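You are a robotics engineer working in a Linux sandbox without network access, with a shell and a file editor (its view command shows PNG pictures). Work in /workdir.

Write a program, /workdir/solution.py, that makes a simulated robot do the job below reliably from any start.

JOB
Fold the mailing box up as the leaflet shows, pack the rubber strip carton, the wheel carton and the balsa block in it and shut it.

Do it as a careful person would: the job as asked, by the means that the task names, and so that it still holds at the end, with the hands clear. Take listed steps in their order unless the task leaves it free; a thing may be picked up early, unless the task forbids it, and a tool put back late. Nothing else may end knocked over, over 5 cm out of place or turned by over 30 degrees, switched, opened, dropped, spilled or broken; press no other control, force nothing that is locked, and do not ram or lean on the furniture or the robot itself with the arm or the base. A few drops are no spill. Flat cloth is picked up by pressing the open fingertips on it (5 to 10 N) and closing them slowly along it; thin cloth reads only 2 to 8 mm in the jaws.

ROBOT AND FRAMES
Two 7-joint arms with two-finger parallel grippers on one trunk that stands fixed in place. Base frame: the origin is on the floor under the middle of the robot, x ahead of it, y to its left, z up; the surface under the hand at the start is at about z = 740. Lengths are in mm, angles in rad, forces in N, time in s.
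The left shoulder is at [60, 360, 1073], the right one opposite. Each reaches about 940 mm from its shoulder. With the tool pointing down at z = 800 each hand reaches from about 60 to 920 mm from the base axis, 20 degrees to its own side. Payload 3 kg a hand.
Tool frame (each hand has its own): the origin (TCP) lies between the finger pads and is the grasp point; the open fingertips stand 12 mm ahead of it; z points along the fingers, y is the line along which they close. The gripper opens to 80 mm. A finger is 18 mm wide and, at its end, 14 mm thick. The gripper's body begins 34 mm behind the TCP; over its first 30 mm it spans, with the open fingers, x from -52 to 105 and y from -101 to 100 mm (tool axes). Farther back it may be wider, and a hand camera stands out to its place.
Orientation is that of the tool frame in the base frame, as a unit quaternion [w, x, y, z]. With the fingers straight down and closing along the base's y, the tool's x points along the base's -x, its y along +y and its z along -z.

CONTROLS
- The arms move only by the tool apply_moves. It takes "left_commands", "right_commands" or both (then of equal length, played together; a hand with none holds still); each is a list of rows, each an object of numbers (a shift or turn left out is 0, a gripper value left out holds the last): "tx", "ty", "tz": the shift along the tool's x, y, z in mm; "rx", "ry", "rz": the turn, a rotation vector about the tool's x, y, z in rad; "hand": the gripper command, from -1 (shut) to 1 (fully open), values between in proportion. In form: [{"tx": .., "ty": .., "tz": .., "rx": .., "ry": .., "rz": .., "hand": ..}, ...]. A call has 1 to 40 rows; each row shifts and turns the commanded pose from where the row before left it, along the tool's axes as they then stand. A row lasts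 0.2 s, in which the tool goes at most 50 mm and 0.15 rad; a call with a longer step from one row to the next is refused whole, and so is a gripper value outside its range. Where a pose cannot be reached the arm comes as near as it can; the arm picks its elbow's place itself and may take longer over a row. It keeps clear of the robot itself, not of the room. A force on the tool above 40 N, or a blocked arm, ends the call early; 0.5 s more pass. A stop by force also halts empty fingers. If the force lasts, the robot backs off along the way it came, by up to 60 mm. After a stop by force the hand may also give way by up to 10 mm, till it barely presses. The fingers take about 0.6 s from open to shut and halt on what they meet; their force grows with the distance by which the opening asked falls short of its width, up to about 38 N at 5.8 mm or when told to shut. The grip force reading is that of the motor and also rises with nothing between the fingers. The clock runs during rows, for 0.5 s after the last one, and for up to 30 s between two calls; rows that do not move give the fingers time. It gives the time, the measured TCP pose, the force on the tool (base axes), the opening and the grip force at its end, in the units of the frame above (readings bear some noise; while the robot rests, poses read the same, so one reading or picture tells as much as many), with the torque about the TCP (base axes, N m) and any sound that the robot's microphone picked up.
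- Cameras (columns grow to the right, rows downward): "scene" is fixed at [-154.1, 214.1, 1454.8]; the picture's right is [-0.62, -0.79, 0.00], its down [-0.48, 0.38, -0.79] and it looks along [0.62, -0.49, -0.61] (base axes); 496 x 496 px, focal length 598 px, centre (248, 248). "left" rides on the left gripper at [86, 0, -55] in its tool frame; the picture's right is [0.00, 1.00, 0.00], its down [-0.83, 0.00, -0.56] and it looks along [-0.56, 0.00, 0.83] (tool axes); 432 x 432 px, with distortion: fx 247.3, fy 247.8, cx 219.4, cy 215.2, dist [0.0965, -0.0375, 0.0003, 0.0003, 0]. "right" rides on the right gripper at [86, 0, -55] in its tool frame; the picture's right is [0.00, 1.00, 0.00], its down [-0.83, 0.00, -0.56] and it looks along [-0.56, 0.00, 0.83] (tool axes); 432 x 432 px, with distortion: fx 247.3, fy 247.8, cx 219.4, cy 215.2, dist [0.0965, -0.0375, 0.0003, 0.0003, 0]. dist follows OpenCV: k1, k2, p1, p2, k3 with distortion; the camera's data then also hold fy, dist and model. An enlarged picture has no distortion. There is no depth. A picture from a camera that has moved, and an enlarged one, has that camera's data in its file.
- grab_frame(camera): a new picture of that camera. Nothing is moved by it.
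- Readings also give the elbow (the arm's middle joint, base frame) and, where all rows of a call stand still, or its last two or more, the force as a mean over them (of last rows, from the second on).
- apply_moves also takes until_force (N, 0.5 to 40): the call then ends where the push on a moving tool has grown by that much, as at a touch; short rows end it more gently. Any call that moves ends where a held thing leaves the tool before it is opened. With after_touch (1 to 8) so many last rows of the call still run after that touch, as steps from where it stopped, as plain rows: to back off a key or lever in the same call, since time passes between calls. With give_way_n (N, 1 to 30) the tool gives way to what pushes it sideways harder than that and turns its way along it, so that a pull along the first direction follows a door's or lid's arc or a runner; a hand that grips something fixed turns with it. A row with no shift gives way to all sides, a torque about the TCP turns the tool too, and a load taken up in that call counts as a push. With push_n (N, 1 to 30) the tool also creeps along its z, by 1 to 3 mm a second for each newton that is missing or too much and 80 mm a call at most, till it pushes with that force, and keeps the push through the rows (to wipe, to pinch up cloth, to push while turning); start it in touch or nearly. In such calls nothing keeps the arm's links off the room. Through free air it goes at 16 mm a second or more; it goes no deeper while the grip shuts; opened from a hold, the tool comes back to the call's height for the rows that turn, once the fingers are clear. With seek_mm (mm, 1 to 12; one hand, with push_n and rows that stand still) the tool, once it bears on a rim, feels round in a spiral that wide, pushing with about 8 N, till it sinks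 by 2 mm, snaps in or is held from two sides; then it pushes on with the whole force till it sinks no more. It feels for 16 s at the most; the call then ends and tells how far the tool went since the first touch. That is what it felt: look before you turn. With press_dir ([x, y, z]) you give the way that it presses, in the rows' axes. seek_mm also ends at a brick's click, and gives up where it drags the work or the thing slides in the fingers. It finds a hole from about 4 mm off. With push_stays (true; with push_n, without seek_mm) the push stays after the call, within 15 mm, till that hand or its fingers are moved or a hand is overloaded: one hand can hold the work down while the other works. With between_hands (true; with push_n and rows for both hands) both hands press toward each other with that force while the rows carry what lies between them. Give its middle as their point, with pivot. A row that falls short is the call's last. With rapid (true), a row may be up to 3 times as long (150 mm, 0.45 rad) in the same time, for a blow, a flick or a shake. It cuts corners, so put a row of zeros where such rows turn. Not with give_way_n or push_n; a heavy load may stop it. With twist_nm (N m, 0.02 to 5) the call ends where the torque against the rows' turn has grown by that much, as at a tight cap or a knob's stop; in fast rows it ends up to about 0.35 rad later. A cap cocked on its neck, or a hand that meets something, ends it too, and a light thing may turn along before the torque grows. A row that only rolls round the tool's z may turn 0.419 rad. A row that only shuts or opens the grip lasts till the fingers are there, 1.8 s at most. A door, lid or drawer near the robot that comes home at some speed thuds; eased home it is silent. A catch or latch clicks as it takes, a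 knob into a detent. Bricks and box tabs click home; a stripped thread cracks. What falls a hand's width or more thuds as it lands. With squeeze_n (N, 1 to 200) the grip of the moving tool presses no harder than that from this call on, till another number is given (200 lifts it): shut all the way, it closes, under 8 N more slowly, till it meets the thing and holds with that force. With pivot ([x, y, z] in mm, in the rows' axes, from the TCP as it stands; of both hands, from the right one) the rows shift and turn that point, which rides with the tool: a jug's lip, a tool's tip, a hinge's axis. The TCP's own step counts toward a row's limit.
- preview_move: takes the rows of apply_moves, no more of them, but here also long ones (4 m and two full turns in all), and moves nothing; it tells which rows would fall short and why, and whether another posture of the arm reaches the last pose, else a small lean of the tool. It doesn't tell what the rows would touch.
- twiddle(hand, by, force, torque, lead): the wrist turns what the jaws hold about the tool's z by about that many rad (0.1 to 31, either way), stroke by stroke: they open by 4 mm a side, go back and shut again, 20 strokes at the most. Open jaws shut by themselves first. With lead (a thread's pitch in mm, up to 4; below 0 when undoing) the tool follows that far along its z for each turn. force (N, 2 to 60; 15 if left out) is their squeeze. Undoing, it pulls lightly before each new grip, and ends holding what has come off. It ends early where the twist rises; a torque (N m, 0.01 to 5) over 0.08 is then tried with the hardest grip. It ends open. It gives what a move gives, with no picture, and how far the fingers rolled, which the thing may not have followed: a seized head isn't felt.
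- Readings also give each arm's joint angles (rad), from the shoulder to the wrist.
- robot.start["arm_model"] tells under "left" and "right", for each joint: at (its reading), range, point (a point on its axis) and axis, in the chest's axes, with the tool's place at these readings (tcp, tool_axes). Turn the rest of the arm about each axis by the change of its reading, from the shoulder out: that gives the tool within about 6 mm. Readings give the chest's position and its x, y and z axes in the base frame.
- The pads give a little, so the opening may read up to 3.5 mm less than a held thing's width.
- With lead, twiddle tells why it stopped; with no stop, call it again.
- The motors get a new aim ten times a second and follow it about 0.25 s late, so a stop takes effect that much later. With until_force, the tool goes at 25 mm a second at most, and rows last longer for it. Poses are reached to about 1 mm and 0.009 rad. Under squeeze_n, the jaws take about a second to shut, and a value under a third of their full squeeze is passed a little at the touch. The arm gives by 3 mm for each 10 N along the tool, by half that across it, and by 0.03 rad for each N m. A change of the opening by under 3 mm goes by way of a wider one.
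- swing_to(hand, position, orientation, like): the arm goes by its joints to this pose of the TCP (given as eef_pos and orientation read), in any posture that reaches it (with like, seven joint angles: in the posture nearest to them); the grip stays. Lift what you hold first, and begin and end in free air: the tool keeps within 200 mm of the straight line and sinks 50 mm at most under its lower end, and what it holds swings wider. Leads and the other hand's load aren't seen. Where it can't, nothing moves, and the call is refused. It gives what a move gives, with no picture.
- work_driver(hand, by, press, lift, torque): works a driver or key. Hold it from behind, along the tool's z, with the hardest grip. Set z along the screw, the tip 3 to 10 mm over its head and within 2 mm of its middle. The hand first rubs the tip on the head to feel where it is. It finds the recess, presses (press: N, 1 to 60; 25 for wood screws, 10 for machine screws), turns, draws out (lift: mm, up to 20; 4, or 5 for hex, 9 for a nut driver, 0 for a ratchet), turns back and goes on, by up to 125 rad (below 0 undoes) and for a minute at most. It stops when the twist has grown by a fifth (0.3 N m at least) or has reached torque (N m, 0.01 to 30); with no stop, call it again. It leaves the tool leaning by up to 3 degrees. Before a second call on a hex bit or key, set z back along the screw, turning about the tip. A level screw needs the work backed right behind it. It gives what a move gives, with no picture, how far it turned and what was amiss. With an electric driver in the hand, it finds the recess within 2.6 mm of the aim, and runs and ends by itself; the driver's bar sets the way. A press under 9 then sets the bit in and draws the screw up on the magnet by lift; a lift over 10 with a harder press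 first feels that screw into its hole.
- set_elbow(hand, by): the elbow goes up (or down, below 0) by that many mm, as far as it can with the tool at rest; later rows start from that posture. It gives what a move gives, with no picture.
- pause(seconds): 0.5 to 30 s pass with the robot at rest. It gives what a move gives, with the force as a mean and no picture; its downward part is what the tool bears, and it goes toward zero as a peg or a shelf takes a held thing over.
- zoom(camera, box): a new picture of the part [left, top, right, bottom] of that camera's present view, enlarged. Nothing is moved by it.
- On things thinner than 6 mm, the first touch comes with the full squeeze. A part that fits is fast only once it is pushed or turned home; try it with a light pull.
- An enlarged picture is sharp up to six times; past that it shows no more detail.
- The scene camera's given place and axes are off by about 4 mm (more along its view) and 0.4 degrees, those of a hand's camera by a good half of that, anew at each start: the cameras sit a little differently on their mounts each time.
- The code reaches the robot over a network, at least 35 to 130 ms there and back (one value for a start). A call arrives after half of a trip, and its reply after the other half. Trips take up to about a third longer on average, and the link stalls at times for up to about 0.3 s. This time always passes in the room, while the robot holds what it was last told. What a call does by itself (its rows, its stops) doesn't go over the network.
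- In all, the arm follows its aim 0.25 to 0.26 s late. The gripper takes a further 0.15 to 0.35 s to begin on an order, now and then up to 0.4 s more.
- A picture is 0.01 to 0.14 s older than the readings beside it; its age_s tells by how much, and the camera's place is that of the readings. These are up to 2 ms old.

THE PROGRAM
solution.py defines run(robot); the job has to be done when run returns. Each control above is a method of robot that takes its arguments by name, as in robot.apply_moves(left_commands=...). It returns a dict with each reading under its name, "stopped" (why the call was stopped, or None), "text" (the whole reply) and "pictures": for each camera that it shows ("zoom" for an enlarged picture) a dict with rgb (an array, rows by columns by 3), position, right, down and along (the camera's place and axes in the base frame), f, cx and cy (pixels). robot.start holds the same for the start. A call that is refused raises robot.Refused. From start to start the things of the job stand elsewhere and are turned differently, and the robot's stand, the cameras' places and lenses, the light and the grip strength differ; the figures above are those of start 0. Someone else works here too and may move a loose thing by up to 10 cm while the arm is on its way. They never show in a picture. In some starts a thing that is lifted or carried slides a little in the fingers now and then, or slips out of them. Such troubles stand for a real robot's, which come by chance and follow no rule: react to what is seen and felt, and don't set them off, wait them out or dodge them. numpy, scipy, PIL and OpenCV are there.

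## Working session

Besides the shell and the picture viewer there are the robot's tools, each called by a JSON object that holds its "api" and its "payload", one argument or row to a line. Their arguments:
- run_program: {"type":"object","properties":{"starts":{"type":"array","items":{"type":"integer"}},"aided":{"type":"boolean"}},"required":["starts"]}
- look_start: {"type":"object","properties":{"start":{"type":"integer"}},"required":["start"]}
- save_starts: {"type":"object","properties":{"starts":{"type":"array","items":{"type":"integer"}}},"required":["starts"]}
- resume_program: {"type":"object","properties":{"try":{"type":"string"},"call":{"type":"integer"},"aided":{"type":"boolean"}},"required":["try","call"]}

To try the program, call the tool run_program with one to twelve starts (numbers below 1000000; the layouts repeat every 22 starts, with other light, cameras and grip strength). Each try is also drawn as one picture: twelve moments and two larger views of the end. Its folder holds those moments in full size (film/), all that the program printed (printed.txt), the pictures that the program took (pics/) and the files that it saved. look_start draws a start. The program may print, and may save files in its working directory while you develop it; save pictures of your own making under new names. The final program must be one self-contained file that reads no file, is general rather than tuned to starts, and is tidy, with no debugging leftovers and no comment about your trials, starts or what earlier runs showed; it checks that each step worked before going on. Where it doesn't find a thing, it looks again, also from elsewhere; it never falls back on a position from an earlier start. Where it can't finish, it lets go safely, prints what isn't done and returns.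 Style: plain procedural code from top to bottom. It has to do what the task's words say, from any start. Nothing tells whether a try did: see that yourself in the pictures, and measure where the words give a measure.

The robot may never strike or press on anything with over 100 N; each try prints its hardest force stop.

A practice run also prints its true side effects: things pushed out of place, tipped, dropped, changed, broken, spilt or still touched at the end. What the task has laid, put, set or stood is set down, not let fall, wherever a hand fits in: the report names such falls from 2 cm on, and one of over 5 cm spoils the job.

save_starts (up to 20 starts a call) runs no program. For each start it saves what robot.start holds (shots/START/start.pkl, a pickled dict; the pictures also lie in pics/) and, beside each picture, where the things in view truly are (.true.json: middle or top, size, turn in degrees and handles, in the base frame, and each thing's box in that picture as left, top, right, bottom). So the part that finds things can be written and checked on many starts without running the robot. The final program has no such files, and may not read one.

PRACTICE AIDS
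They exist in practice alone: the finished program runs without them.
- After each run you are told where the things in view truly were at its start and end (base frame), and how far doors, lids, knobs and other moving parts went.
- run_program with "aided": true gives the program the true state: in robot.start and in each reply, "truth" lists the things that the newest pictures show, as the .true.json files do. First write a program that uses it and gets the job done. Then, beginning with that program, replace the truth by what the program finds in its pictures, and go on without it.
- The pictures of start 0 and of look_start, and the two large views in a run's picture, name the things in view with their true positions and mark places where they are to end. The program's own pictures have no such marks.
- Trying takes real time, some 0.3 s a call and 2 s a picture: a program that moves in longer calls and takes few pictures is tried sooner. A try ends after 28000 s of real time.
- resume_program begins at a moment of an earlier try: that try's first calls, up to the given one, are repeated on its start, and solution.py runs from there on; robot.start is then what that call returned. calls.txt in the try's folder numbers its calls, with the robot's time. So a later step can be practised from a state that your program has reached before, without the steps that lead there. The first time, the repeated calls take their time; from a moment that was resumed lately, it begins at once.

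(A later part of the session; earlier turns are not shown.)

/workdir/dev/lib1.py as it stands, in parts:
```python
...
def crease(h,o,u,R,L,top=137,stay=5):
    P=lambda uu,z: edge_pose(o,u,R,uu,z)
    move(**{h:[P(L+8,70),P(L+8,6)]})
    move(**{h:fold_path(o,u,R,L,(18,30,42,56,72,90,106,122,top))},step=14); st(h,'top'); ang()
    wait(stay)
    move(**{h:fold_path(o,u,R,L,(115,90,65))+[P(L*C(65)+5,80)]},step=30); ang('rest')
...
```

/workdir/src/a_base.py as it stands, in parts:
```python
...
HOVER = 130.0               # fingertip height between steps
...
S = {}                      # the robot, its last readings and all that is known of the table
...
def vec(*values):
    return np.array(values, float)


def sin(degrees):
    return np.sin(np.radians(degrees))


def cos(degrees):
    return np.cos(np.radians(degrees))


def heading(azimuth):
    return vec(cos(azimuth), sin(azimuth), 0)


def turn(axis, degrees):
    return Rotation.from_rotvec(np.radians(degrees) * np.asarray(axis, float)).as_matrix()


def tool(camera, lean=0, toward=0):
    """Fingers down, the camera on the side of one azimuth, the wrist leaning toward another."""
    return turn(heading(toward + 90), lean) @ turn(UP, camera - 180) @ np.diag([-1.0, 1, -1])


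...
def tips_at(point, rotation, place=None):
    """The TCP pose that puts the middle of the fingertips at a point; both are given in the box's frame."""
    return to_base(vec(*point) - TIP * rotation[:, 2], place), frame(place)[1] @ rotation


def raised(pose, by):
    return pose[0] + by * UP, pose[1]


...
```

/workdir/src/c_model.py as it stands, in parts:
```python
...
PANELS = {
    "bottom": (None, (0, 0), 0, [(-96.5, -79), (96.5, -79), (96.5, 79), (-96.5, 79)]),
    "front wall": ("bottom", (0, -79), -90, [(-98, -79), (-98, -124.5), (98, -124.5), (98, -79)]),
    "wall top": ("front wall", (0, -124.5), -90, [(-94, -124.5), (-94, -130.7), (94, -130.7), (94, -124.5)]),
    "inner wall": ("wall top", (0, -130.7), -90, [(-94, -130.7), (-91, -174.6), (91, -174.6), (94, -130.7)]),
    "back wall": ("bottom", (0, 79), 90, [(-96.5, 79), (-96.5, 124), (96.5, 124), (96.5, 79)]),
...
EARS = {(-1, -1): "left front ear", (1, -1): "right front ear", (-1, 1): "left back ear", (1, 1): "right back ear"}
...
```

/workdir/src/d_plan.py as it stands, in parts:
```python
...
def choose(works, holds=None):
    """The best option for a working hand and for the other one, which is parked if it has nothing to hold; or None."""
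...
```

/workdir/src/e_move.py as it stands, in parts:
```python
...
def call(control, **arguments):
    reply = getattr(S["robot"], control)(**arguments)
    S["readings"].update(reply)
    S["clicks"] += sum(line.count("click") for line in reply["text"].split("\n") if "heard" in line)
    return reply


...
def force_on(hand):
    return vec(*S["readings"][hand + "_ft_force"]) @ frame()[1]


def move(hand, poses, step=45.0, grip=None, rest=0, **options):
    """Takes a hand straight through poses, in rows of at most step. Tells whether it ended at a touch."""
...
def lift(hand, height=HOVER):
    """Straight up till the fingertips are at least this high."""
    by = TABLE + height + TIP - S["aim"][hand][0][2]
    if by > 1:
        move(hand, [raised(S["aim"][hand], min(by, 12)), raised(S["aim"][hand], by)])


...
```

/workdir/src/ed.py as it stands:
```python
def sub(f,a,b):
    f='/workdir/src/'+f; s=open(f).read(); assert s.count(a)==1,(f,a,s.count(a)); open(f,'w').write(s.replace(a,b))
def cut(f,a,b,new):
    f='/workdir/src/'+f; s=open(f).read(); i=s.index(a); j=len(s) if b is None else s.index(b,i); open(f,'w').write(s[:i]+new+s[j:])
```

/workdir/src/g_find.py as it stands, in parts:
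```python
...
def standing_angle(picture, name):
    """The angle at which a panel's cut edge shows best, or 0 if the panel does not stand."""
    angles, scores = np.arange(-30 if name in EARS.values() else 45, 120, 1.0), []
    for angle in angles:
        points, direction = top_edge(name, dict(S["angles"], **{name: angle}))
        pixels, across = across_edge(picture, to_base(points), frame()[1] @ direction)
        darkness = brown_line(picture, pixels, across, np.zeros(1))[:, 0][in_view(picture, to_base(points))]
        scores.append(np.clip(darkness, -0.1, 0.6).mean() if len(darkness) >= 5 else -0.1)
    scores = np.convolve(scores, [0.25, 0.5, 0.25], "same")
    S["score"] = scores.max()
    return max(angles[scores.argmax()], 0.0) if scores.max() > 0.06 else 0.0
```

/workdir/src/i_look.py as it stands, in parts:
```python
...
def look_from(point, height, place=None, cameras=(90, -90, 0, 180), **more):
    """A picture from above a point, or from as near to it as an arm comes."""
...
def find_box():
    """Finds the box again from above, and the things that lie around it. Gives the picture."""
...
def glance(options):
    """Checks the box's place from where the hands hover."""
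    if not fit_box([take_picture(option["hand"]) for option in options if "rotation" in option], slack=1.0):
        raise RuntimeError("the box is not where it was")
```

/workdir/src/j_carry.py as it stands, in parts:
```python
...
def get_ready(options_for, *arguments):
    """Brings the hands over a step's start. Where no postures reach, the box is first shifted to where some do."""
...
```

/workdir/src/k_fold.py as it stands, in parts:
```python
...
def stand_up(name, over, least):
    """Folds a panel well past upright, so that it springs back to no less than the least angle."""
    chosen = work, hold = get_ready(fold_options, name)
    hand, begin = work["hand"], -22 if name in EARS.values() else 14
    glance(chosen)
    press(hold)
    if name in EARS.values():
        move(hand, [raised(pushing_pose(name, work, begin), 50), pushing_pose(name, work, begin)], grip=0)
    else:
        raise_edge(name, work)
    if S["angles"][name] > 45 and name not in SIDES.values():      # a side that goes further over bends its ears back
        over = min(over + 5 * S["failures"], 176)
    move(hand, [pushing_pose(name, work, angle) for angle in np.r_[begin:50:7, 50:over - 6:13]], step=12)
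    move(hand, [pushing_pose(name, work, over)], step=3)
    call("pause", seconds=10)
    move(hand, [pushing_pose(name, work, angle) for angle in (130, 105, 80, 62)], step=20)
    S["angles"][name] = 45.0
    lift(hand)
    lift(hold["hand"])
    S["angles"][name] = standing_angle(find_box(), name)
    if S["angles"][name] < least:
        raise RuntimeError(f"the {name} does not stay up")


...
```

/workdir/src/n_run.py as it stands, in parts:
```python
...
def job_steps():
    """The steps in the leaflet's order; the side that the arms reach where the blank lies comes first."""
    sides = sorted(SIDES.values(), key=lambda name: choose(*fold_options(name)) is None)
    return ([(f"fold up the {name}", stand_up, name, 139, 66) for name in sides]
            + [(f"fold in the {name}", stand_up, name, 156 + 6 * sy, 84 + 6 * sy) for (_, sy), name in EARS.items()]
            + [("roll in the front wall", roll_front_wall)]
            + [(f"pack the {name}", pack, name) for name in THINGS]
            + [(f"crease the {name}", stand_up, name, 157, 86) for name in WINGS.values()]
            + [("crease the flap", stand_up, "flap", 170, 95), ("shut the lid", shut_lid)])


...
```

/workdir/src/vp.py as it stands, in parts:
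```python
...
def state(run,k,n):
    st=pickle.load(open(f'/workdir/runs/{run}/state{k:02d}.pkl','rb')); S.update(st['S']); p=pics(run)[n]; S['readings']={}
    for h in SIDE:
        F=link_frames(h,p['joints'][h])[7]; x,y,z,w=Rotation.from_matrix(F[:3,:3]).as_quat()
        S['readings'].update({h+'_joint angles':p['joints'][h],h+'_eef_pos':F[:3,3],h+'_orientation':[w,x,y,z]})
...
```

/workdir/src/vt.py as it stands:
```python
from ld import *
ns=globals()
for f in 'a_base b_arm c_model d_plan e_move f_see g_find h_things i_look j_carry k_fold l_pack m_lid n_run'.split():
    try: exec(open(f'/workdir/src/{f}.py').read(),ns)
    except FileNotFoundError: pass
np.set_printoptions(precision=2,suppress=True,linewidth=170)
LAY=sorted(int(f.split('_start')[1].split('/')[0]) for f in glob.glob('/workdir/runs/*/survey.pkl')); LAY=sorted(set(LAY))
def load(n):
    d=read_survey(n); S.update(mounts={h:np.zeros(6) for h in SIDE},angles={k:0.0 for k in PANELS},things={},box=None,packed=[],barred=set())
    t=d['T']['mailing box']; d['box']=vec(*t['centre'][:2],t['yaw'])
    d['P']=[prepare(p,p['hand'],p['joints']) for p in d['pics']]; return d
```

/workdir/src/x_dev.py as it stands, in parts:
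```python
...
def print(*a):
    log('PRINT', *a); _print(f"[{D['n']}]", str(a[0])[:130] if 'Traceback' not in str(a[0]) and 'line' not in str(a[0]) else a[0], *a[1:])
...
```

{"api": "resume_program", "payload": {
  "try": "050_start13",
  "call": 368,
  "aided": true
}}

```text
start 13: the program ran to its end; ended at 878 s after 53 calls; force stops 0; side effects: none; picture: runs/054_start13/film.png
truly, at the start (base frame, mm): mailing box middle [544.0, 217.0, 741.0], turned 75.0 degrees; rubber strip carton middle [865.0, 116.0, 754.0], turned 153.0 degrees; mailing box inside top [543.0, 217.0, 743.0], turned 75.0 degrees; wheel carton middle [782.0, 15.0, 753.0], turned 27.0 degrees; balsa block middle [706.0, -98.0, 752.0], turned 28.0 degrees; box leaflet middle [759.0, 470.0, 873.0], turned -50.0 degrees; mailing box right side middle [575.0, 332.0, 741.0], turned to 0.0 degrees (shut 90.0, open 0.0); mailing box right front ear middle [676.0, 305.0, 741.0], turned to -0.0 degrees (shut 90.0, open 0.0); mailing box right back ear middle [477.0, 358.0, 741.0], turned to 0.0 degrees (shut 90.0, open 0.0); mailing box front wall middle [643.0, 191.0, 741.0], turned to -0.0 degrees (shut 90.0, open 0.0); mailing box back wall middle [446.0, 243.0, 741.0], turned to -0.0 degrees (shut 90.0, open 0.0); mailing box wall top middle [668.0, 184.0, 741.0], turned to -0.0 degrees (shut 90.0, open 0.0); mailing box inner wall middle [692.0, 178.0, 741.0], turned to 0.0 degrees (shut 90.0, open 0.0); mailing box right lid wing middle [378.0, 374.0, 741.0], turned to 0.0 degrees (shut 90.0, open 0.0); mailing box lid middle [353.0, 268.0, 741.0], turned to -0.0 degrees (shut 90.0, open 0.0); mailing box left side middle [514.0, 102.0, 741.0], turned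 to 0.0 degrees (shut 90.0, open 0.0)
truly, at the end (base frame, mm): mailing box middle [599.0, 59.0, 741.0], turned 39.0 degrees; rubber strip carton middle [546.0, 60.0, 757.0], turned -134.0 degrees; mailing box inside top [598.0, 61.0, 743.0], turned 39.0 degrees; wheel carton middle [607.0, 111.0, 756.0], turned 31.0 degrees; balsa block middle [612.0, 43.0, 755.0], turned 39.0 degrees; mailing box lid flap middle [570.0, 95.0, 909.0], turned to 100.3 degrees (shut 90.0, open 0.0); mailing box lid middle [546.0, 125.0, 848.0], turned to 55.7 degrees (shut 90.0, open 0.0); mailing box right lid wing middle [628.0, 168.0, 845.0], turned to 94.2 degrees (shut 90.0, open 0.0); mailing box left lid wing middle [485.0, 54.0, 845.0], turned to 87.6 degrees (shut 90.0, open 0.0); mailing box back wall middle [541.0, 132.0, 759.0], turned to 52.1 degrees (shut 90.0, open 0.0); mailing box left back ear middle [495.0, 75.0, 764.0], turned to 88.4 degrees (shut 90.0, open 0.0); mailing box right back ear middle [607.0, 163.0, 764.0], turned to 88.7 degrees (shut 90.0, open 0.0); mailing box wall top middle [646.0, 0.0, 787.0], turned to 83.0 degrees (shut 90.0, open 0.0); mailing box left side middle [523.0, -1.0, 764.0], turned to 89.6 degrees (shut 90.0, open 0.0); mailing box right side middle [674.0, 120.0, 764.0], turned to 89.8 degrees (shut 90.0, open 0.0); mailing box inner wall middle [644.0, 3.0, 765.0], turned to 96.0 degrees (shut 90.0, open 0.0)
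truly, parts that move: mailing box right side turns from 90 (shut) to 0 (open) degrees: 0 at the start, 0 to 89.9 on the way, 89.8 at the end; mailing box right front ear turns from 90 (shut) to 0 (open) degrees: -0 at the start, -0 to -0 on the way, -0 at the end; mailing box right back ear turns from 90 (shut) to 0 (open) degrees: 0 at the start, 0 to 90.2 on the way, 88.7 at the end; mailing box front wall turns from 90 (shut) to 0 (open) degrees: -0 at the start, -0 to 90.6 on the way, 89.4 at the end; mailing box back wall turns from 90 (shut) to 0 (open) degrees: -0 at the start, -0.4 to 90.6 on the way, 52.1 at the end; mailing box wall top turns from 90 (shut) to 0 (open) degrees: -0 at the start, -0 to 83 on the way, 83 at the end; mailing box inner wall turns from 90 (shut) to 0 (open) degrees: 0 at the start, 0 to 96.1 on the way, 96 at the end; mailing box right lid wing turns from 90 (shut) to 0 (open) degrees: 0 at the start, 0 to 94.4 on the way, 94.2 at the end
t 877.5 LS90 RS90 LF90 RF90 LB88 RB89 FW89 WT83 IW96 BW52 LID56 LW88 RW94 FL100
```

```bash
cd /workdir/src; ./lg 054_start13 380 440 171
```

```text
380 l [125.7 277.7 1.4] F [1.5 5.5 1.7] w 79.7 | o [-0.8 -5.7 0.] | LS90 RS90 LF90 RF90 LB91 RB88 FW90 WT83 IW96 LW86 RW94 FL101 | [-0.3 -3.8] yaw 0.1
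381 l [126. 268.8 50.] F [0.9 6.7 0.7] w 79.7 | o [-1. -6.7 1.] | BW7 LID10 | [-0.1 -5.2] yaw 0.1 tilt 1
382 l [125.5 240.5 98.3] F [1. 5.4 3.9] w 79.7 | o [-0.2 -6.1 1.] | BW4 LID37 | [-0.1 -5.2] yaw 0.1 tilt 1
383 l [125.3 290.5 6.8] F [0.5 -0.4 0.5] w 79.8 | o [0. 0. -0.1] | FW89 LID8 FL100 | [-0. 1.2] yaw 0.1
384 l [124.8 271.1 6.8] F [0.1 3.3 1.3] w 79.8 | o [-1.1 -2.6 -0.7] | FW90 | [-0.4 -2.4] yaw 0.1 z 2 tilt 1
385 l [124.5 264.4 32.7] F [0.5 2. 0.6] w 79.8 | o [0.3 -3.2 1.] | LID19 | [-0.3 -3.8] yaw 0.1 z 2 tilt 1
386 l [125. 249.6 60.] F [0.1 2.8 0.7] w 79.8 | o [-0.5 -3.7 0.9] | LID27 | [-0.4 -2.4] yaw 0.1 z 2 tilt 1
387 l [125.3 223.4 88.7] F [0.7 3.8 1.9] w 79.7 | o [0.1 -4.4 0.] | BW2 LID44 | [-0.3 -3.8] yaw -0.9 z 2 tilt 1
388 l [125.1 196. 108.1] F [0.3 5.5 6.1] w 79.7 | o [0.2 -4. 1.2] | LID60 | [-0.3 -3.8] yaw -0.9 z 2 tilt 1
389 l [124.6 164.2 116.9] F [-1. 1.4 -1.] w 79.8 | o [-0.9 -1.3 0.3] | FW89 BW11 LID62 | [-0.7 0.4] yaw 0.1 z 2 tilt 1
390 l [125. 135. 119.7] F [-0. 1.1 -1.9] w 79.8 | o [-0.1 -0.8 0.3] | BW12 LID76 | [-0.7 0.4] yaw -0.9
391 l [125.2 131.5 66.1] F [-0.7 2.3 -0.4] w 79.8 | o [-0.5 -2.2 -0.4] | BW8 LID83 | [-0.7 0.4] yaw -0.9
392 l [124.9 135.3 25.6] F [0. 2.7 0.] w 79.8 | o [0. -2.6 -0.6] | FW90 BW6 LID73 | [-0.5 -1.] yaw -0.9
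393 l [125. 139.1 5.6] F [-0.2 0.7 -1.] w 79.8 | o [0.6 0.3 0.4] | FW89 BW5 LID71 | [-0.7 0.4] yaw 0.1
394 l [125.1 134.5 5.8] F [0.8 0.1 -0.4] w 79.8 | o [0.6 0.3 0.5] | LID72 | [-1.3 -0.4] yaw 0.1
395 l [125. 132.4 5.6] F [0.3 2.4 0.] w 79.8 | o [0.3 -2.3 -1.] | BW6 LID71 | [-1.9 -1.1] yaw 0.1
396 l [125.2 130.9 5.7] F [1.1 4.4 0.3] w 79.7 | o [-0.5 -3.6 -0.1] | FW90 | [-1.8 -2.5] yaw -0.9
397 l [125.2 129. 5.4] F [0.9 6. 1.] w 79.7 | o [-1. -5.8 -0.3] | BW7 | [-1.7 -3.9] yaw -0.9
398 l [125.4 128.2 10.9] F [0.2 6. -1.6] w 79.7 | o [-0.8 -6.4 0.1] | BW12 LID66 | [-1.7 -3.9] yaw -0.9
399 l [125.5 126.4 20.6] F [1. 7.6 -1.3] w 79.7 | o [-1.3 -7.8 1.3] | FW91 BW18 LID58 | [-1.7 -3.9] yaw -0.9 z 3 tilt 2
400 l [125.5 120.7 31.4] F [1.2 4.9 -0.5] w 79.7 | o [-0.4 -4.9 0.5] | FW90 BW36 LID50 | [-1. -3.2] yaw -0.9 z 2 tilt 1
401 l [125.4 112.3 40.9] F [-0.5 4.4 -1.] w 79.8 | o [-0.2 -3.7 -0.2] | BW52 | [-1.2 -1.8] yaw -0.9 z 2 tilt 1
402 l [124.9 101.3 46.7] F [-0.3 2.9 -0.6] w 79.8 | o [-0.2 -2.7 -1.3] | BW66 | [-1.2 -1.8] yaw 0.1
403 l [125.1 87.4 50.7] F [0.3 1.7 0.7] w 79.7 | o [0.2 -2.4 -1.] | RB89 BW79 LID52 | [-1.9 -1.1] yaw 0.1
404 l [124.6 77.5 51.5] F [-0. 1.7 0.6] w 79.8 | o [-0.1 -2.5 -0.5] | RB90 BW89 LW87 | [-1.9 -1.1] yaw 0.1
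405 l [124.7 77.5 51.5] F [-0.8 1.7 0.3] w 79.8 | o [-0.6 -2.6 0.2] | | [-1.9 -1.1] yaw 0.1
406 l [124.6 65.8 57.8] F [-0.4 1.2 1.7] w 79.8 | o [-0.1 -0.6 -0.1] | FW89 BW90 LID59 | [-1.3 -0.4] yaw 0.1
407 l [124.8 50.5 60.8] F [-0.7 0.4 0.7] w 79.8 | o [-0.1 -0.9 -0.7] | LID68 | [-1.3 -0.4] yaw 0.1
408 l [124.9 37.1 57.4] F [1.8 0.7 1.1] w 79.7 | o [0.1 -2.3 -0.5] | BW91 LID78 LW88 | [-1.3 -0.4] yaw 0.1
409 l [124.9 27.2 52.5] F [-0.1 1. 1.1] w 79.8 | o [-0.6 0.2 0.1] | LID85 | [-1.3 -0.4] yaw 0.1
410 l [125.4 25.1 49.1] F [1.8 0.4 1.9] w 79.7 | o [-0.3 -0.1 -0.6] | LID88 | [-1.3 -0.4] yaw 0.1
411 l [124.9 24.3 46.5] F [0.5 -0. 2.] w 79.7 | o [-0.1 -0.2 0.2] | LID91 | [-1.3 -0.4] yaw 0.1
412 l [124.8 24.2 46.5] F [-0.8 0.6 3.1] w 79.8 | o [0.4 -1.1 0.1] | | [-1.3 -0.4] yaw 0.1
413 l [124.8 24.5 48.7] F [1.2 -0.5 1.3] w 79.8 | o [0.2 -0.3 0.3] | BW90 LID89 | [-1.3 -0.4] yaw 0.1
414 l [124.7 24.4 51.6] F [0.2 1.7 1.4] w 79.8 | o [-0.1 -0.7 0.] | LID86 | [-1.3 -0.4] yaw 0.1
415 l [125.4 24.1 57.3] F [-0.1 0.1 0.4] w 79.8 | o [-0.1 -0.7 -0.3] | LID82 | [-1.3 -0.4] yaw 0.1
416 l [125.1 24.4 77.7] F [0.4 0.6 1.2] w 79.8 | o [-0.1 -0.1 0.2] | RB89 BW84 LID72 | [-0.7 0.4] yaw 0.1
417 r [42.6 -98.6 130.1] F [0.3 -0.5 -0.6] w 80.0 | o [0.6 0.8 1.] | | [-0.7 0.4] yaw 0.1
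418 l [125.6 23.7 200.6] F [1.2 0.2 0.4] w 79.8 | o [0. -0.1 -0.6] | BW52 LID56 | [-1.2 -1.8] yaw -0.9
418 go l- r-
```

```bash
cd /workdir/src; cat > m_lid.py <<'E'


# ---------------------------------------------------------------- the lid

def on_lid(back, slope, along):
    """A point (y, z) of the lid's outer face, with the back wall at an angle and the lid at a slope to the table."""
    return vec(79, 1.5) + 45 * heading(back)[:2] + along * heading(slope)[:2] + 1.5 * heading(slope - 90)[:2]


def on_flap(slope, flap, along):
    """The same for the flap, with the back wall upright."""
    return vec(79, 46.5) + 148 * heading(slope)[:2] + along * heading(slope + flap)[:2] + 1.5 * heading(slope + flap - 90)[:2]


def finger_pose(option, y, z, lean):
    """An open hand that leans away from the box, with the near corner of one fingertip at a point.

    The other finger, the camera and the thick of the hand pass beside the box.
    """
    away = option["away"]
    rotation = turn(heading(180), away * lean) @ option["rotation"]
    return tips_at(vec(option["at"] + 47 * np.sign(option["at"]), y + away * 9 * cos(lean), z - 9 * sin(lean)), rotation)


def backstop_options(sx):
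    """Ways to keep the box from sliding forward, and later to tuck the flap in."""
    holds = [dict(at=70 * sx, away=-1, rotation=tool(camera), spare=list(PANELS)) for camera in (90, -90)]
    for hold in holds:
        hold["poses"] = [finger_pose(hold, *way) for way in ((-110, HOVER, 40), (-80.5, 39, 40), (-110, 95, 15), (-66, 55, 15))]
    return holds


def set_backstop(hold):
    move(hold["hand"], [finger_pose(hold, -92, 39, 40)], grip=80)
    move(hold["hand"], [finger_pose(hold, -80.5, 39, 40)], step=4)


def raise_options(sx):
    works = [dict(at=78 * sx, away=1, rotation=tool(camera), spare=list(PANELS)) for camera in (90, -90)]
    for work in works:
        work["poses"] = [finger_pose(work, *way) for way in ((305, HOVER, 0), (305, 21, 0), (155, 150, 0), (305, 55, 25), (124, 122, 25), (126, 9, 25), (70, 55, 25))]
    return works, backstop_options(sx)


def round_crease(work, ways):
    """Poses at a radius and an angle from where the lid's crease lies on the table."""
    return [finger_pose(work, 124 + radius * cos(angle), 1.5 + radius * sin(angle), lean) for radius, angle, lean in ways]


def raise_lid():
    """Swings the lid up by its flap, gets behind it and pushes the back wall upright at their crease."""
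    chosen = work, hold = get_ready(raise_options, SGN)
    hand = work["hand"]
    glance(chosen)
    set_backstop(hold)
    move(hand, [finger_pose(work, 305, 21, 0)], grip=80)
    move(hand, round_crease(work, [(166, 7.3, 0), (153, 9.5, 0)]), step=6, rest=3)
    move(hand, round_crease(work, [(152, angle, 0) for angle in (15, 25, 35, 45)]), step=12, rest=3)
    move(hand, round_crease(work, [(152, angle, 0) for angle in (55, 65, 78)]), step=12, rest=3)
    move(hand, round_crease(work, [(156, 60, 0), (170, 40, 0), (200, 25, 15), (190, 16, 25)]), step=25, rest=3)
    for way in (125, 18, 25), (125, 30, 25), (125, 45, 25), (124, 60, 25), (123, 75, 25), (122, 89, 25):
        move(hand, round_crease(work, [way]), step=12, rest=3)
    move(hand, [finger_pose(work, y, z, 25) for y, z in ((123, 70), (126, 30), (130, 9.5))], step=15)
    for y in np.arange(126, 108, -2.5):
        move(hand, [finger_pose(work, y, 9.5, 25)], step=3, rest=3)
        if force_on(hand)[1] > 4:
            break
    else:
        raise RuntimeError("the lid's crease is not to be felt")
    arc = [finger_pose(work, *on_lid(back, slope, along) - [share * (126 - y), 0], 25) for back, slope, along, share in
           ((8, 86, 8, 1), (20, 86, 8, 1), (35, 88, 8, 0.9), (50, 98, 8, 0.7), (65, 115, 8, 0.5), (80, 133, 9, 0.4), (89, 145, 11, 0.4))]
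    move(hand, arc, step=5, rest=3)
    call("pause", seconds=8)
    move(hand, [*arc[:3:-1], finger_pose(work, 135, 50, 25), finger_pose(work, 150, HOVER, 25)], step=15)
    move(hold["hand"], [finger_pose(hold, -110, 45, 40), hold["poses"][0]])
    S["angles"].update({"back wall": 52.0, "lid": 46.0})
    find_box()


def span_pose(work, back, slope, lean):
    """Jaws that close across the back wall, the front fingertip on the lid and the other one behind the wall."""
    rotation = turn(heading(180), lean) @ work["rotation"]
    y, z = on_lid(back, slope, SPAN_AT) + (SPAN / 2 + 13.3) * heading(-lean)[:2]
    return tips_at(vec(work["at"], y, z), rotation)


SPAN, SPAN_AT = 56.0, 62.0


def shut_options(sx):
    works = [dict(at=at * sx, rotation=tool(camera), spare=list(PANELS), cost=(60 - at) / 3) for at in (60, 30) for camera in (0, 180)]
    for work in works:
        first = span_pose(work, 45, 85, 48)
        work["poses"] = [raised(first, 60), first, span_pose(work, 89, 160, 35), span_pose(work, 89, 180, 15)]
    return works, backstop_options(sx)


def shut_lid():
    """Folds the lid down, tucks its flap in behind the inner wall and presses it home."""
    chosen = work, hold = get_ready(shut_options, SGN)
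    hand, other = work["hand"], hold["hand"]
    glance(chosen)
    set_backstop(hold)
    move(hand, [span_pose(work, 45, 85, 48)], grip=SPAN)
    for way in (52, 98, 48), (64, 112, 45), (76, 128, 40), (85, 142, 38), (89, 153, 36), (90, 160, 35):
        move(hand, [span_pose(work, *way)], step=8, rest=3)
    move(other, [finger_pose(hold, -110, 42, 40), finger_pose(hold, -112, 90, 15), finger_pose(hold, *on_flap(160, 30, 24), 15)], step=20, rest=3)
    for flap in (55, 70, 85, 102):
        move(other, [finger_pose(hold, *on_flap(160, flap, 24), 15)], step=4, rest=3)
    move(other, [finger_pose(hold, *on_flap(169, 102, 24), 15)], step=4, rest=3)
    move(hand, [span_pose(work, 90, 171, 24)], step=4, rest=3)
    move(other, [finger_pose(hold, -78, 57, 15)], step=3, rest=3)
    move(other, [finger_pose(hold, -110, 60, 30), finger_pose(hold, -100, 39, 40)], step=20, rest=3)
    for way in (90, 176, 19), (90, 180, 15), (90, 184, 13):
        move(hand, [span_pose(work, *way)], step=3, rest=3)
    call("pause", seconds=10)
    for by in (3, 3, 6, 20):
        move(hand, [raised(S["aim"][hand], by)], step=5, rest=2)
    lift(other)
    lift(hand, 200)
    call("pause", seconds=10)
    look_from(vec(0, 0), 400)
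    call("pause", seconds=20)
    look_from(vec(0, 0), 400)
E
python3 - <<'E'
from ed import *
sub('k_fold.py','for angle in (130, 105, 80, 62)], step=20)','for angle in np.linspace(over, 0.66 * over - 35, 5)[1:]], step=20)')
sub('g_find.py','np.arange(-30 if name in EARS.values() else 45, 120, 1.0)','np.arange(-30 if name in EARS.values() else 35, 120, 1.0)')
sub('n_run.py','''("crease the flap", stand_up, "flap", 170, 95), ("shut the lid", shut_lid)])''','''("crease the flap", stand_up, "flap", 100, 42), ("raise the lid", raise_lid), ("shut the lid", shut_lid)])''')
E
cat > /tmp/t.py <<'E'
exec(open('/workdir/src/vp.py').read().split("if __name__")[0])
state('050_start13',14,368); S['angles']['flap']=56
for f in (raise_options,shut_options):
 for SGN in (-1,1):
  c=choose(*f(SGN)); print(c and [(o['hand'],o.get('at'),o['rotation'][:,0]) for o in c])
 S["angles"].update({"back wall": 52.0, "lid": 46.0})
w=shut_options(1)[0][0]
for way in (45,85,48),(52, 98, 48), (64, 112, 45), (76, 128, 40), (85, 142, 38), (89, 153, 36), (90, 160, 35),(90,171,24),(90, 176, 19), (90, 180, 15), (90, 184, 13):
    l=way[2]; f=on_lid(way[0],way[1],SPAN_AT); ax=heading(-l)[:2]; up=heading(90-l)[:2]; C=on_lid(way[0],way[0],0)
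    rear=f+(SPAN+13.3)*ax; print(way,'front',f,'rear pad tip',rear,'gap to crease',(rear-C)@ax,'depth',(C-rear)@up,'body end z',(f+(SPAN/2+13.3+106)*ax+46*up)[1], 'body front clear',(f+(SPAN/2+13.3-106)*ax+46*up-f)@heading(way[1]-90)[:2])
E
python3 /tmp/t.py
```

```text
None
None
[('left', -30, array([1., 0., 0.])), ('right', -70, array([-0.,  1.,  0.]))]
None
(45, 85, 48) front [117.72  94.95] rear pad tip [164.09  43.45] gap to crease 26.615187926422006 depth -46.288423106117925 body end z 16.267917920648678 body front clear -15.946659931885407
(52, 98, 48) front [99.56 98.57] rear pad tip [145.93  47.07] gap to crease 17.26124822727522 depth -35.653044107518475 body end z 19.88063892540726 body front clear 1.955947482974589
(64, 112, 45) front [76.89 99.99] rear pad tip [125.89  50.99] gap to crease 11.396517915283617 depth -25.1177350148279 body end z 28.363124022529952 body front clear 17.06291924555624
(76, 128, 40) front [52.9  94.94] rear pad tip [105.98  50.4 ] gap to crease 7.6185252212819385 depth -13.700189511618186 body end z 35.49889609567084 body front clear 31.542903237846033
(85, 142, 38) front [34.99 85.68] rear pad tip [89.6  43.02] gap to crease 6.041994148081861 depth -0.6830414474774597 body end z 31.24334836516919 body front clear 46.00000000000001
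(89, 153, 36) front [25.22 75.98] rear pad tip [81.29 35.24] gap to crease 6.599943119107627 depth 9.077768976128182 body end z 26.61108113073835 body front clear 55.554973555479265
(90, 160, 35) front [21.25 69.11] rear pad tip [78.02 29.37] gap to crease 7.795642135990497 depth 15.458256711449245 body end z 22.307972780154863 body front clear 61.17818022743022
(90, 171, 24) front [18.   57.68] rear pad tip [81.31 29.49] gap to crease 7.654052015960075 depth 15.207997021536382 body end z 39.79125286988129 body front clear 61.17818022743024
(90, 176, 19) front [17.26 52.32] rear pad tip [82.78 29.76] gap to crease 7.606092339025011 depth 15.086244288608402 body end z 47.858912773554906 body front clear 61.17818022743024
(90, 180, 15) front [17. 48.] rear pad tip [83.94 30.06] gap to crease 7.575481462990374 depth 14.98612062457646 body end z 54.30854266569584 body front clear 61.178180227430225
(90, 184, 13) front [17.05 43.67] rear pad tip [84.57 28.08] gap to crease 8.108992476029842 depth 17.03001514038092 body end z 55.357177378523474 body front clear 62.90646806986071
```

```bash
cd /workdir/src; wc -l *.py; cat a_base.py b_arm.py
```

```text
   84 a_base.py
   95 b_arm.py
   57 c_model.py
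  141 d_plan.py
   27 dry.py
  121 e_move.py
    4 ed.py
   95 f_see.py
   22 fake.py
  153 g_find.py
   85 h_things.py
   82 i_look.py
  114 j_carry.py
  184 k_fold.py
   90 l_pack.py
    7 ld.py
  124 m_lid.py
   48 n_run.py
   18 vmap.py
   29 vp.py
   11 vt.py
   11 why.py
   84 x_dev.py
   26 x_survey.py
 1712 total
"""Fold the mailing box, pack the two cartons and the balsa block in it and shut it.

Lengths are in mm and angles in degrees unless said otherwise. A pose is (position, rotation matrix).
The box's frame stands on the table under the middle of the bottom panel, with y toward the lid.
A step that goes wrong raises RuntimeError; the hands then back off, look again and repeat it.
"""
import heapq

import cv2
import numpy as np
from scipy.optimize import least_squares
from scipy.spatial.transform import Rotation

TABLE = 740.0
TIP = 12.3                  # from the TCP to the fingertips
CARD = 3.0
HOVER = 130.0               # fingertip height between steps
UP = np.array([0.0, 0.0, 1.0])
SIDE = {"left": 1, "right": -1}
OTHER = {"left": "right", "right": "left"}

S = {}                      # the robot, its last readings and all that is known of the table


# ---------------------------------------------------------------- geometry

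def vec(*values):
    return np.array(values, float)


def sin(degrees):
    return np.sin(np.radians(degrees))


def cos(degrees):
    return np.cos(np.radians(degrees))


def heading(azimuth):
    return vec(cos(azimuth), sin(azimuth), 0)


def turn(axis, degrees):
    return Rotation.from_rotvec(np.radians(degrees) * np.asarray(axis, float)).as_matrix()


def tool(camera, lean=0, toward=0):
    """Fingers down, the camera on the side of one azimuth, the wrist leaning toward another."""
    return turn(heading(toward + 90), lean) @ turn(UP, camera - 180) @ np.diag([-1.0, 1, -1])


def frame(place=None):
    """The pose of a place (x, y, yaw) on the table; the box's if none is given."""
    x, y, yaw = S["box"] if place is None else place
    return vec(x, y, TABLE), turn(UP, yaw)


def to_base(points, place=None):
    origin, axes = frame(place)
    return np.asarray(points, float) @ axes.T + origin


def to_box(points, place=None):
    origin, axes = frame(place)
    return (np.asarray(points, float) - origin) @ axes


def tips_at(point, rotation, place=None):
    """The TCP pose that puts the middle of the fingertips at a point; both are given in the box's frame."""
    return to_base(vec(*point) - TIP * rotation[:, 2], place), frame(place)[1] @ rotation


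def raised(pose, by):
    return pose[0] + by * UP, pose[1]


def half_width(rotation, direction):
    """How far the shut fingertips reach from their middle in a direction."""
    return 9 * abs(rotation[:, 0] @ direction) + 13.3 * abs(rotation[:, 1] @ direction)


def rotation_vector(matrix):
    return Rotation.from_matrix(matrix).as_rotvec()


# ---------------------------------------------------------------- the arms' shape

LINKS = [(0, 0, 0), (0, 0, -1), (0, 316, 1), (82.5, 0, 1), (-82.5, 384, -1), (0, 0, 1), (88, 0, 1)]
JOINT_SIGN = vec(1, 1, 1, -1, 1, -1, 1)
JOINT_LOW = vec(-2.86, -1.72, -2.86, 0.1, -2.86, -0.57, -3.64)
JOINT_HIGH = vec(2.86, 1.72, 2.86, 3.03, 2.86, 3.12, 2.07)
JOINT_SEED = vec(-1.33, 0.47, 1.51, 2.56, -0.77, 0.7, -0.77)
# Balls that fill an arm: link, centre in that link's frame, radius. The last two are the fingers.
BALLS = np.array(
    [(2, 0, 0, -60, 58), (2, 0, 0, -110, 60), (2, 82, 60, 0, 56), (2, 82, 20, 0, 56),
     (3, 0, 0, 20, 56), (3, 0, 0, 60, 56), (3, -82, 100, 0, 58), (3, -82, 60, 0, 56),
     (4, 0, 30, 0, 52), (4, 0, 80, 0, 50), (4, 0, 0, -220, 56), (4, 0, 45, -180, 45),
     (4, 0, 75, -135, 34), (4, 0, 85, -90, 33), (4, 0, 90, -50, 34), (4, 0, -10, 0, 52),
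     (5, 88, 36, 0, 46), (5, 88, 0, 0, 46), (5, 88, -20, 0, 45), (5, 44, 0, 0, 48), (6, 0, 0, 75, 46)]
    + [(7, 0, y, z, 25) for y in (-81, -49, -16, 16, 49, 81) for z in (-59, -80)]
    + [(7, -38, 0, -60, 19), (7, -38, 0, -76, 19), (7, 86, 0, -58, 22), (7, 60, 0, -72, 14), (7, 38, 0, -85, 14),
       (7, 0, 0, -22, 22), (7, 0, 0, 0, 16)], float)
BALL_LINK = BALLS[:, 0].astype(int)


def link_frames(hand, joints):
    """The frames of the seven links and of the tool. The left arm is the right one's mirror image."""
    at = np.eye(4)
    at[:3, 3] = 60, -360, 1073
    frames = []
    for (a, d, twist), angle in zip(LINKS, joints * JOINT_SIGN + [0, 0, 0, 0, 0, np.pi, 0]):
        flat, c, s = 1.0 - abs(twist), np.cos(angle), np.sin(angle)
        at = at @ np.array([[c, -s, 0, a], [s * flat, c * flat, -twist, -d * twist],
                            [s * twist, c * twist, flat, d * flat], [0, 0, 0, 1]])
        frames.append(at)
    frames = np.array(frames + [at @ np.array([[-1, 0, 0, 0], [0, -1, 0, 0], [0, 0, 1, 207.0], [0, 0, 0, 1]])])
    if hand == "left":
        frames[:, 1, :] *= -1
        frames[7, :3, 1] *= -1
    return frames


def balls_of(hand, joints):
    frames = link_frames(hand, joints)[BALL_LINK]
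    return np.einsum("nij,nj->ni", frames[:, :3, :3], BALLS[:, 1:4]) + frames[:, :3, 3]


def arm_gap(one, other):
    """The least gap between two arms; either may be a stack of postures."""
    apart = np.linalg.norm(one[..., :, None, :] - other[..., None, :, :], axis=-1)
    return (apart - BALLS[:, 4, None] - BALLS[:, 4]).min()


def swivel_of(hand, frames):
    """How far the elbow is swung outward from upright."""
    shoulder, elbow, wrist = frames[[0, 3, 5], :3, 3]
    along = (wrist - shoulder) / np.linalg.norm(wrist - shoulder)
    out = vec(-along[1], along[0], 0) / np.hypot(along[0], along[1])
    return np.degrees(np.arctan2((elbow - shoulder) @ out * SIDE[hand], (elbow - shoulder) @ np.cross(along, out)))


def joints_for(hand, pose, joints, swivel=None):
    """Damped inverse kinematics from a nearby posture. Gives the joints and whether they reach the pose."""
    for _ in range(60):
        frames = link_frames(hand, joints)
        shift, spin = (pose[0] - frames[7, :3, 3]) / 1000, rotation_vector(pose[1] @ frames[7, :3, :3].T)
        far, askew = np.linalg.norm(shift), np.linalg.norm(spin)
        swing = 0 if swivel is None else np.radians(swivel - swivel_of(hand, frames))
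        if far < 0.0004 and askew < 0.002 and abs(swing) < 0.02:
            break
        axes = frames[:7, :3, 2] * JOINT_SIGN[:, None] * -SIDE[hand]
        jacobian = np.r_[np.cross(axes, frames[7, :3, 3] - frames[:7, :3, 3]).T / 1000, axes.T]
        inverse = jacobian.T @ np.linalg.inv(jacobian @ jacobian.T + 1e-4 * np.eye(6))
        change = inverse @ np.r_[shift, spin] / max(1, far / 0.05, askew / 0.2)
        if swivel is not None:
            along, upper = frames[5, :3, 3] - frames[0, :3, 3], frames[3, :3, 3] - frames[0, :3, 3]
            way = np.cross(along / np.linalg.norm(along), upper) * -SIDE[hand]
            slope = np.r_[np.cross(axes[:3], upper) @ way / (way @ way), 0, 0, 0, 0]
            free = slope - inverse @ jacobian @ slope
            change += free * np.clip(swing, -0.15, 0.15) / max(slope @ free, 0.02)
        joints = np.clip(joints + change, JOINT_LOW, JOINT_HIGH)
    return joints, far < 0.002 and askew < 0.01


def posture_for(hand, pose, swivel):
    """Joints for a pose with the elbow up, found without a nearby posture."""
    joints = JOINT_SEED.copy()
    frames = link_frames(hand, joints)
    wanted, has = pose[0] - frames[0, :3, 3], frames[7, :3, 3] - frames[0, :3, 3]
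    joints[0] -= SIDE[hand] * (np.arctan2(wanted[1], wanted[0]) - np.arctan2(has[1], has[0]))
    x = link_frames(hand, joints)[7, :3, :3].T @ pose[1][:, 0]
    middle = (JOINT_LOW[6] + JOINT_HIGH[6]) / 2
    joints[6] = (joints[6] - SIDE[hand] * np.arctan2(x[1], x[0]) - middle + np.pi) % (2 * np.pi) - np.pi + middle
    joints, reached = joints_for(hand, pose, np.clip(joints, JOINT_LOW, JOINT_HIGH), swivel)
    if not reached and abs(joints[6] - middle) > JOINT_HIGH[6] - middle - 0.02:
        joints[6] = 2 * middle - joints[6]
        joints, reached = joints_for(hand, pose, joints, swivel)
    return joints, reached
```

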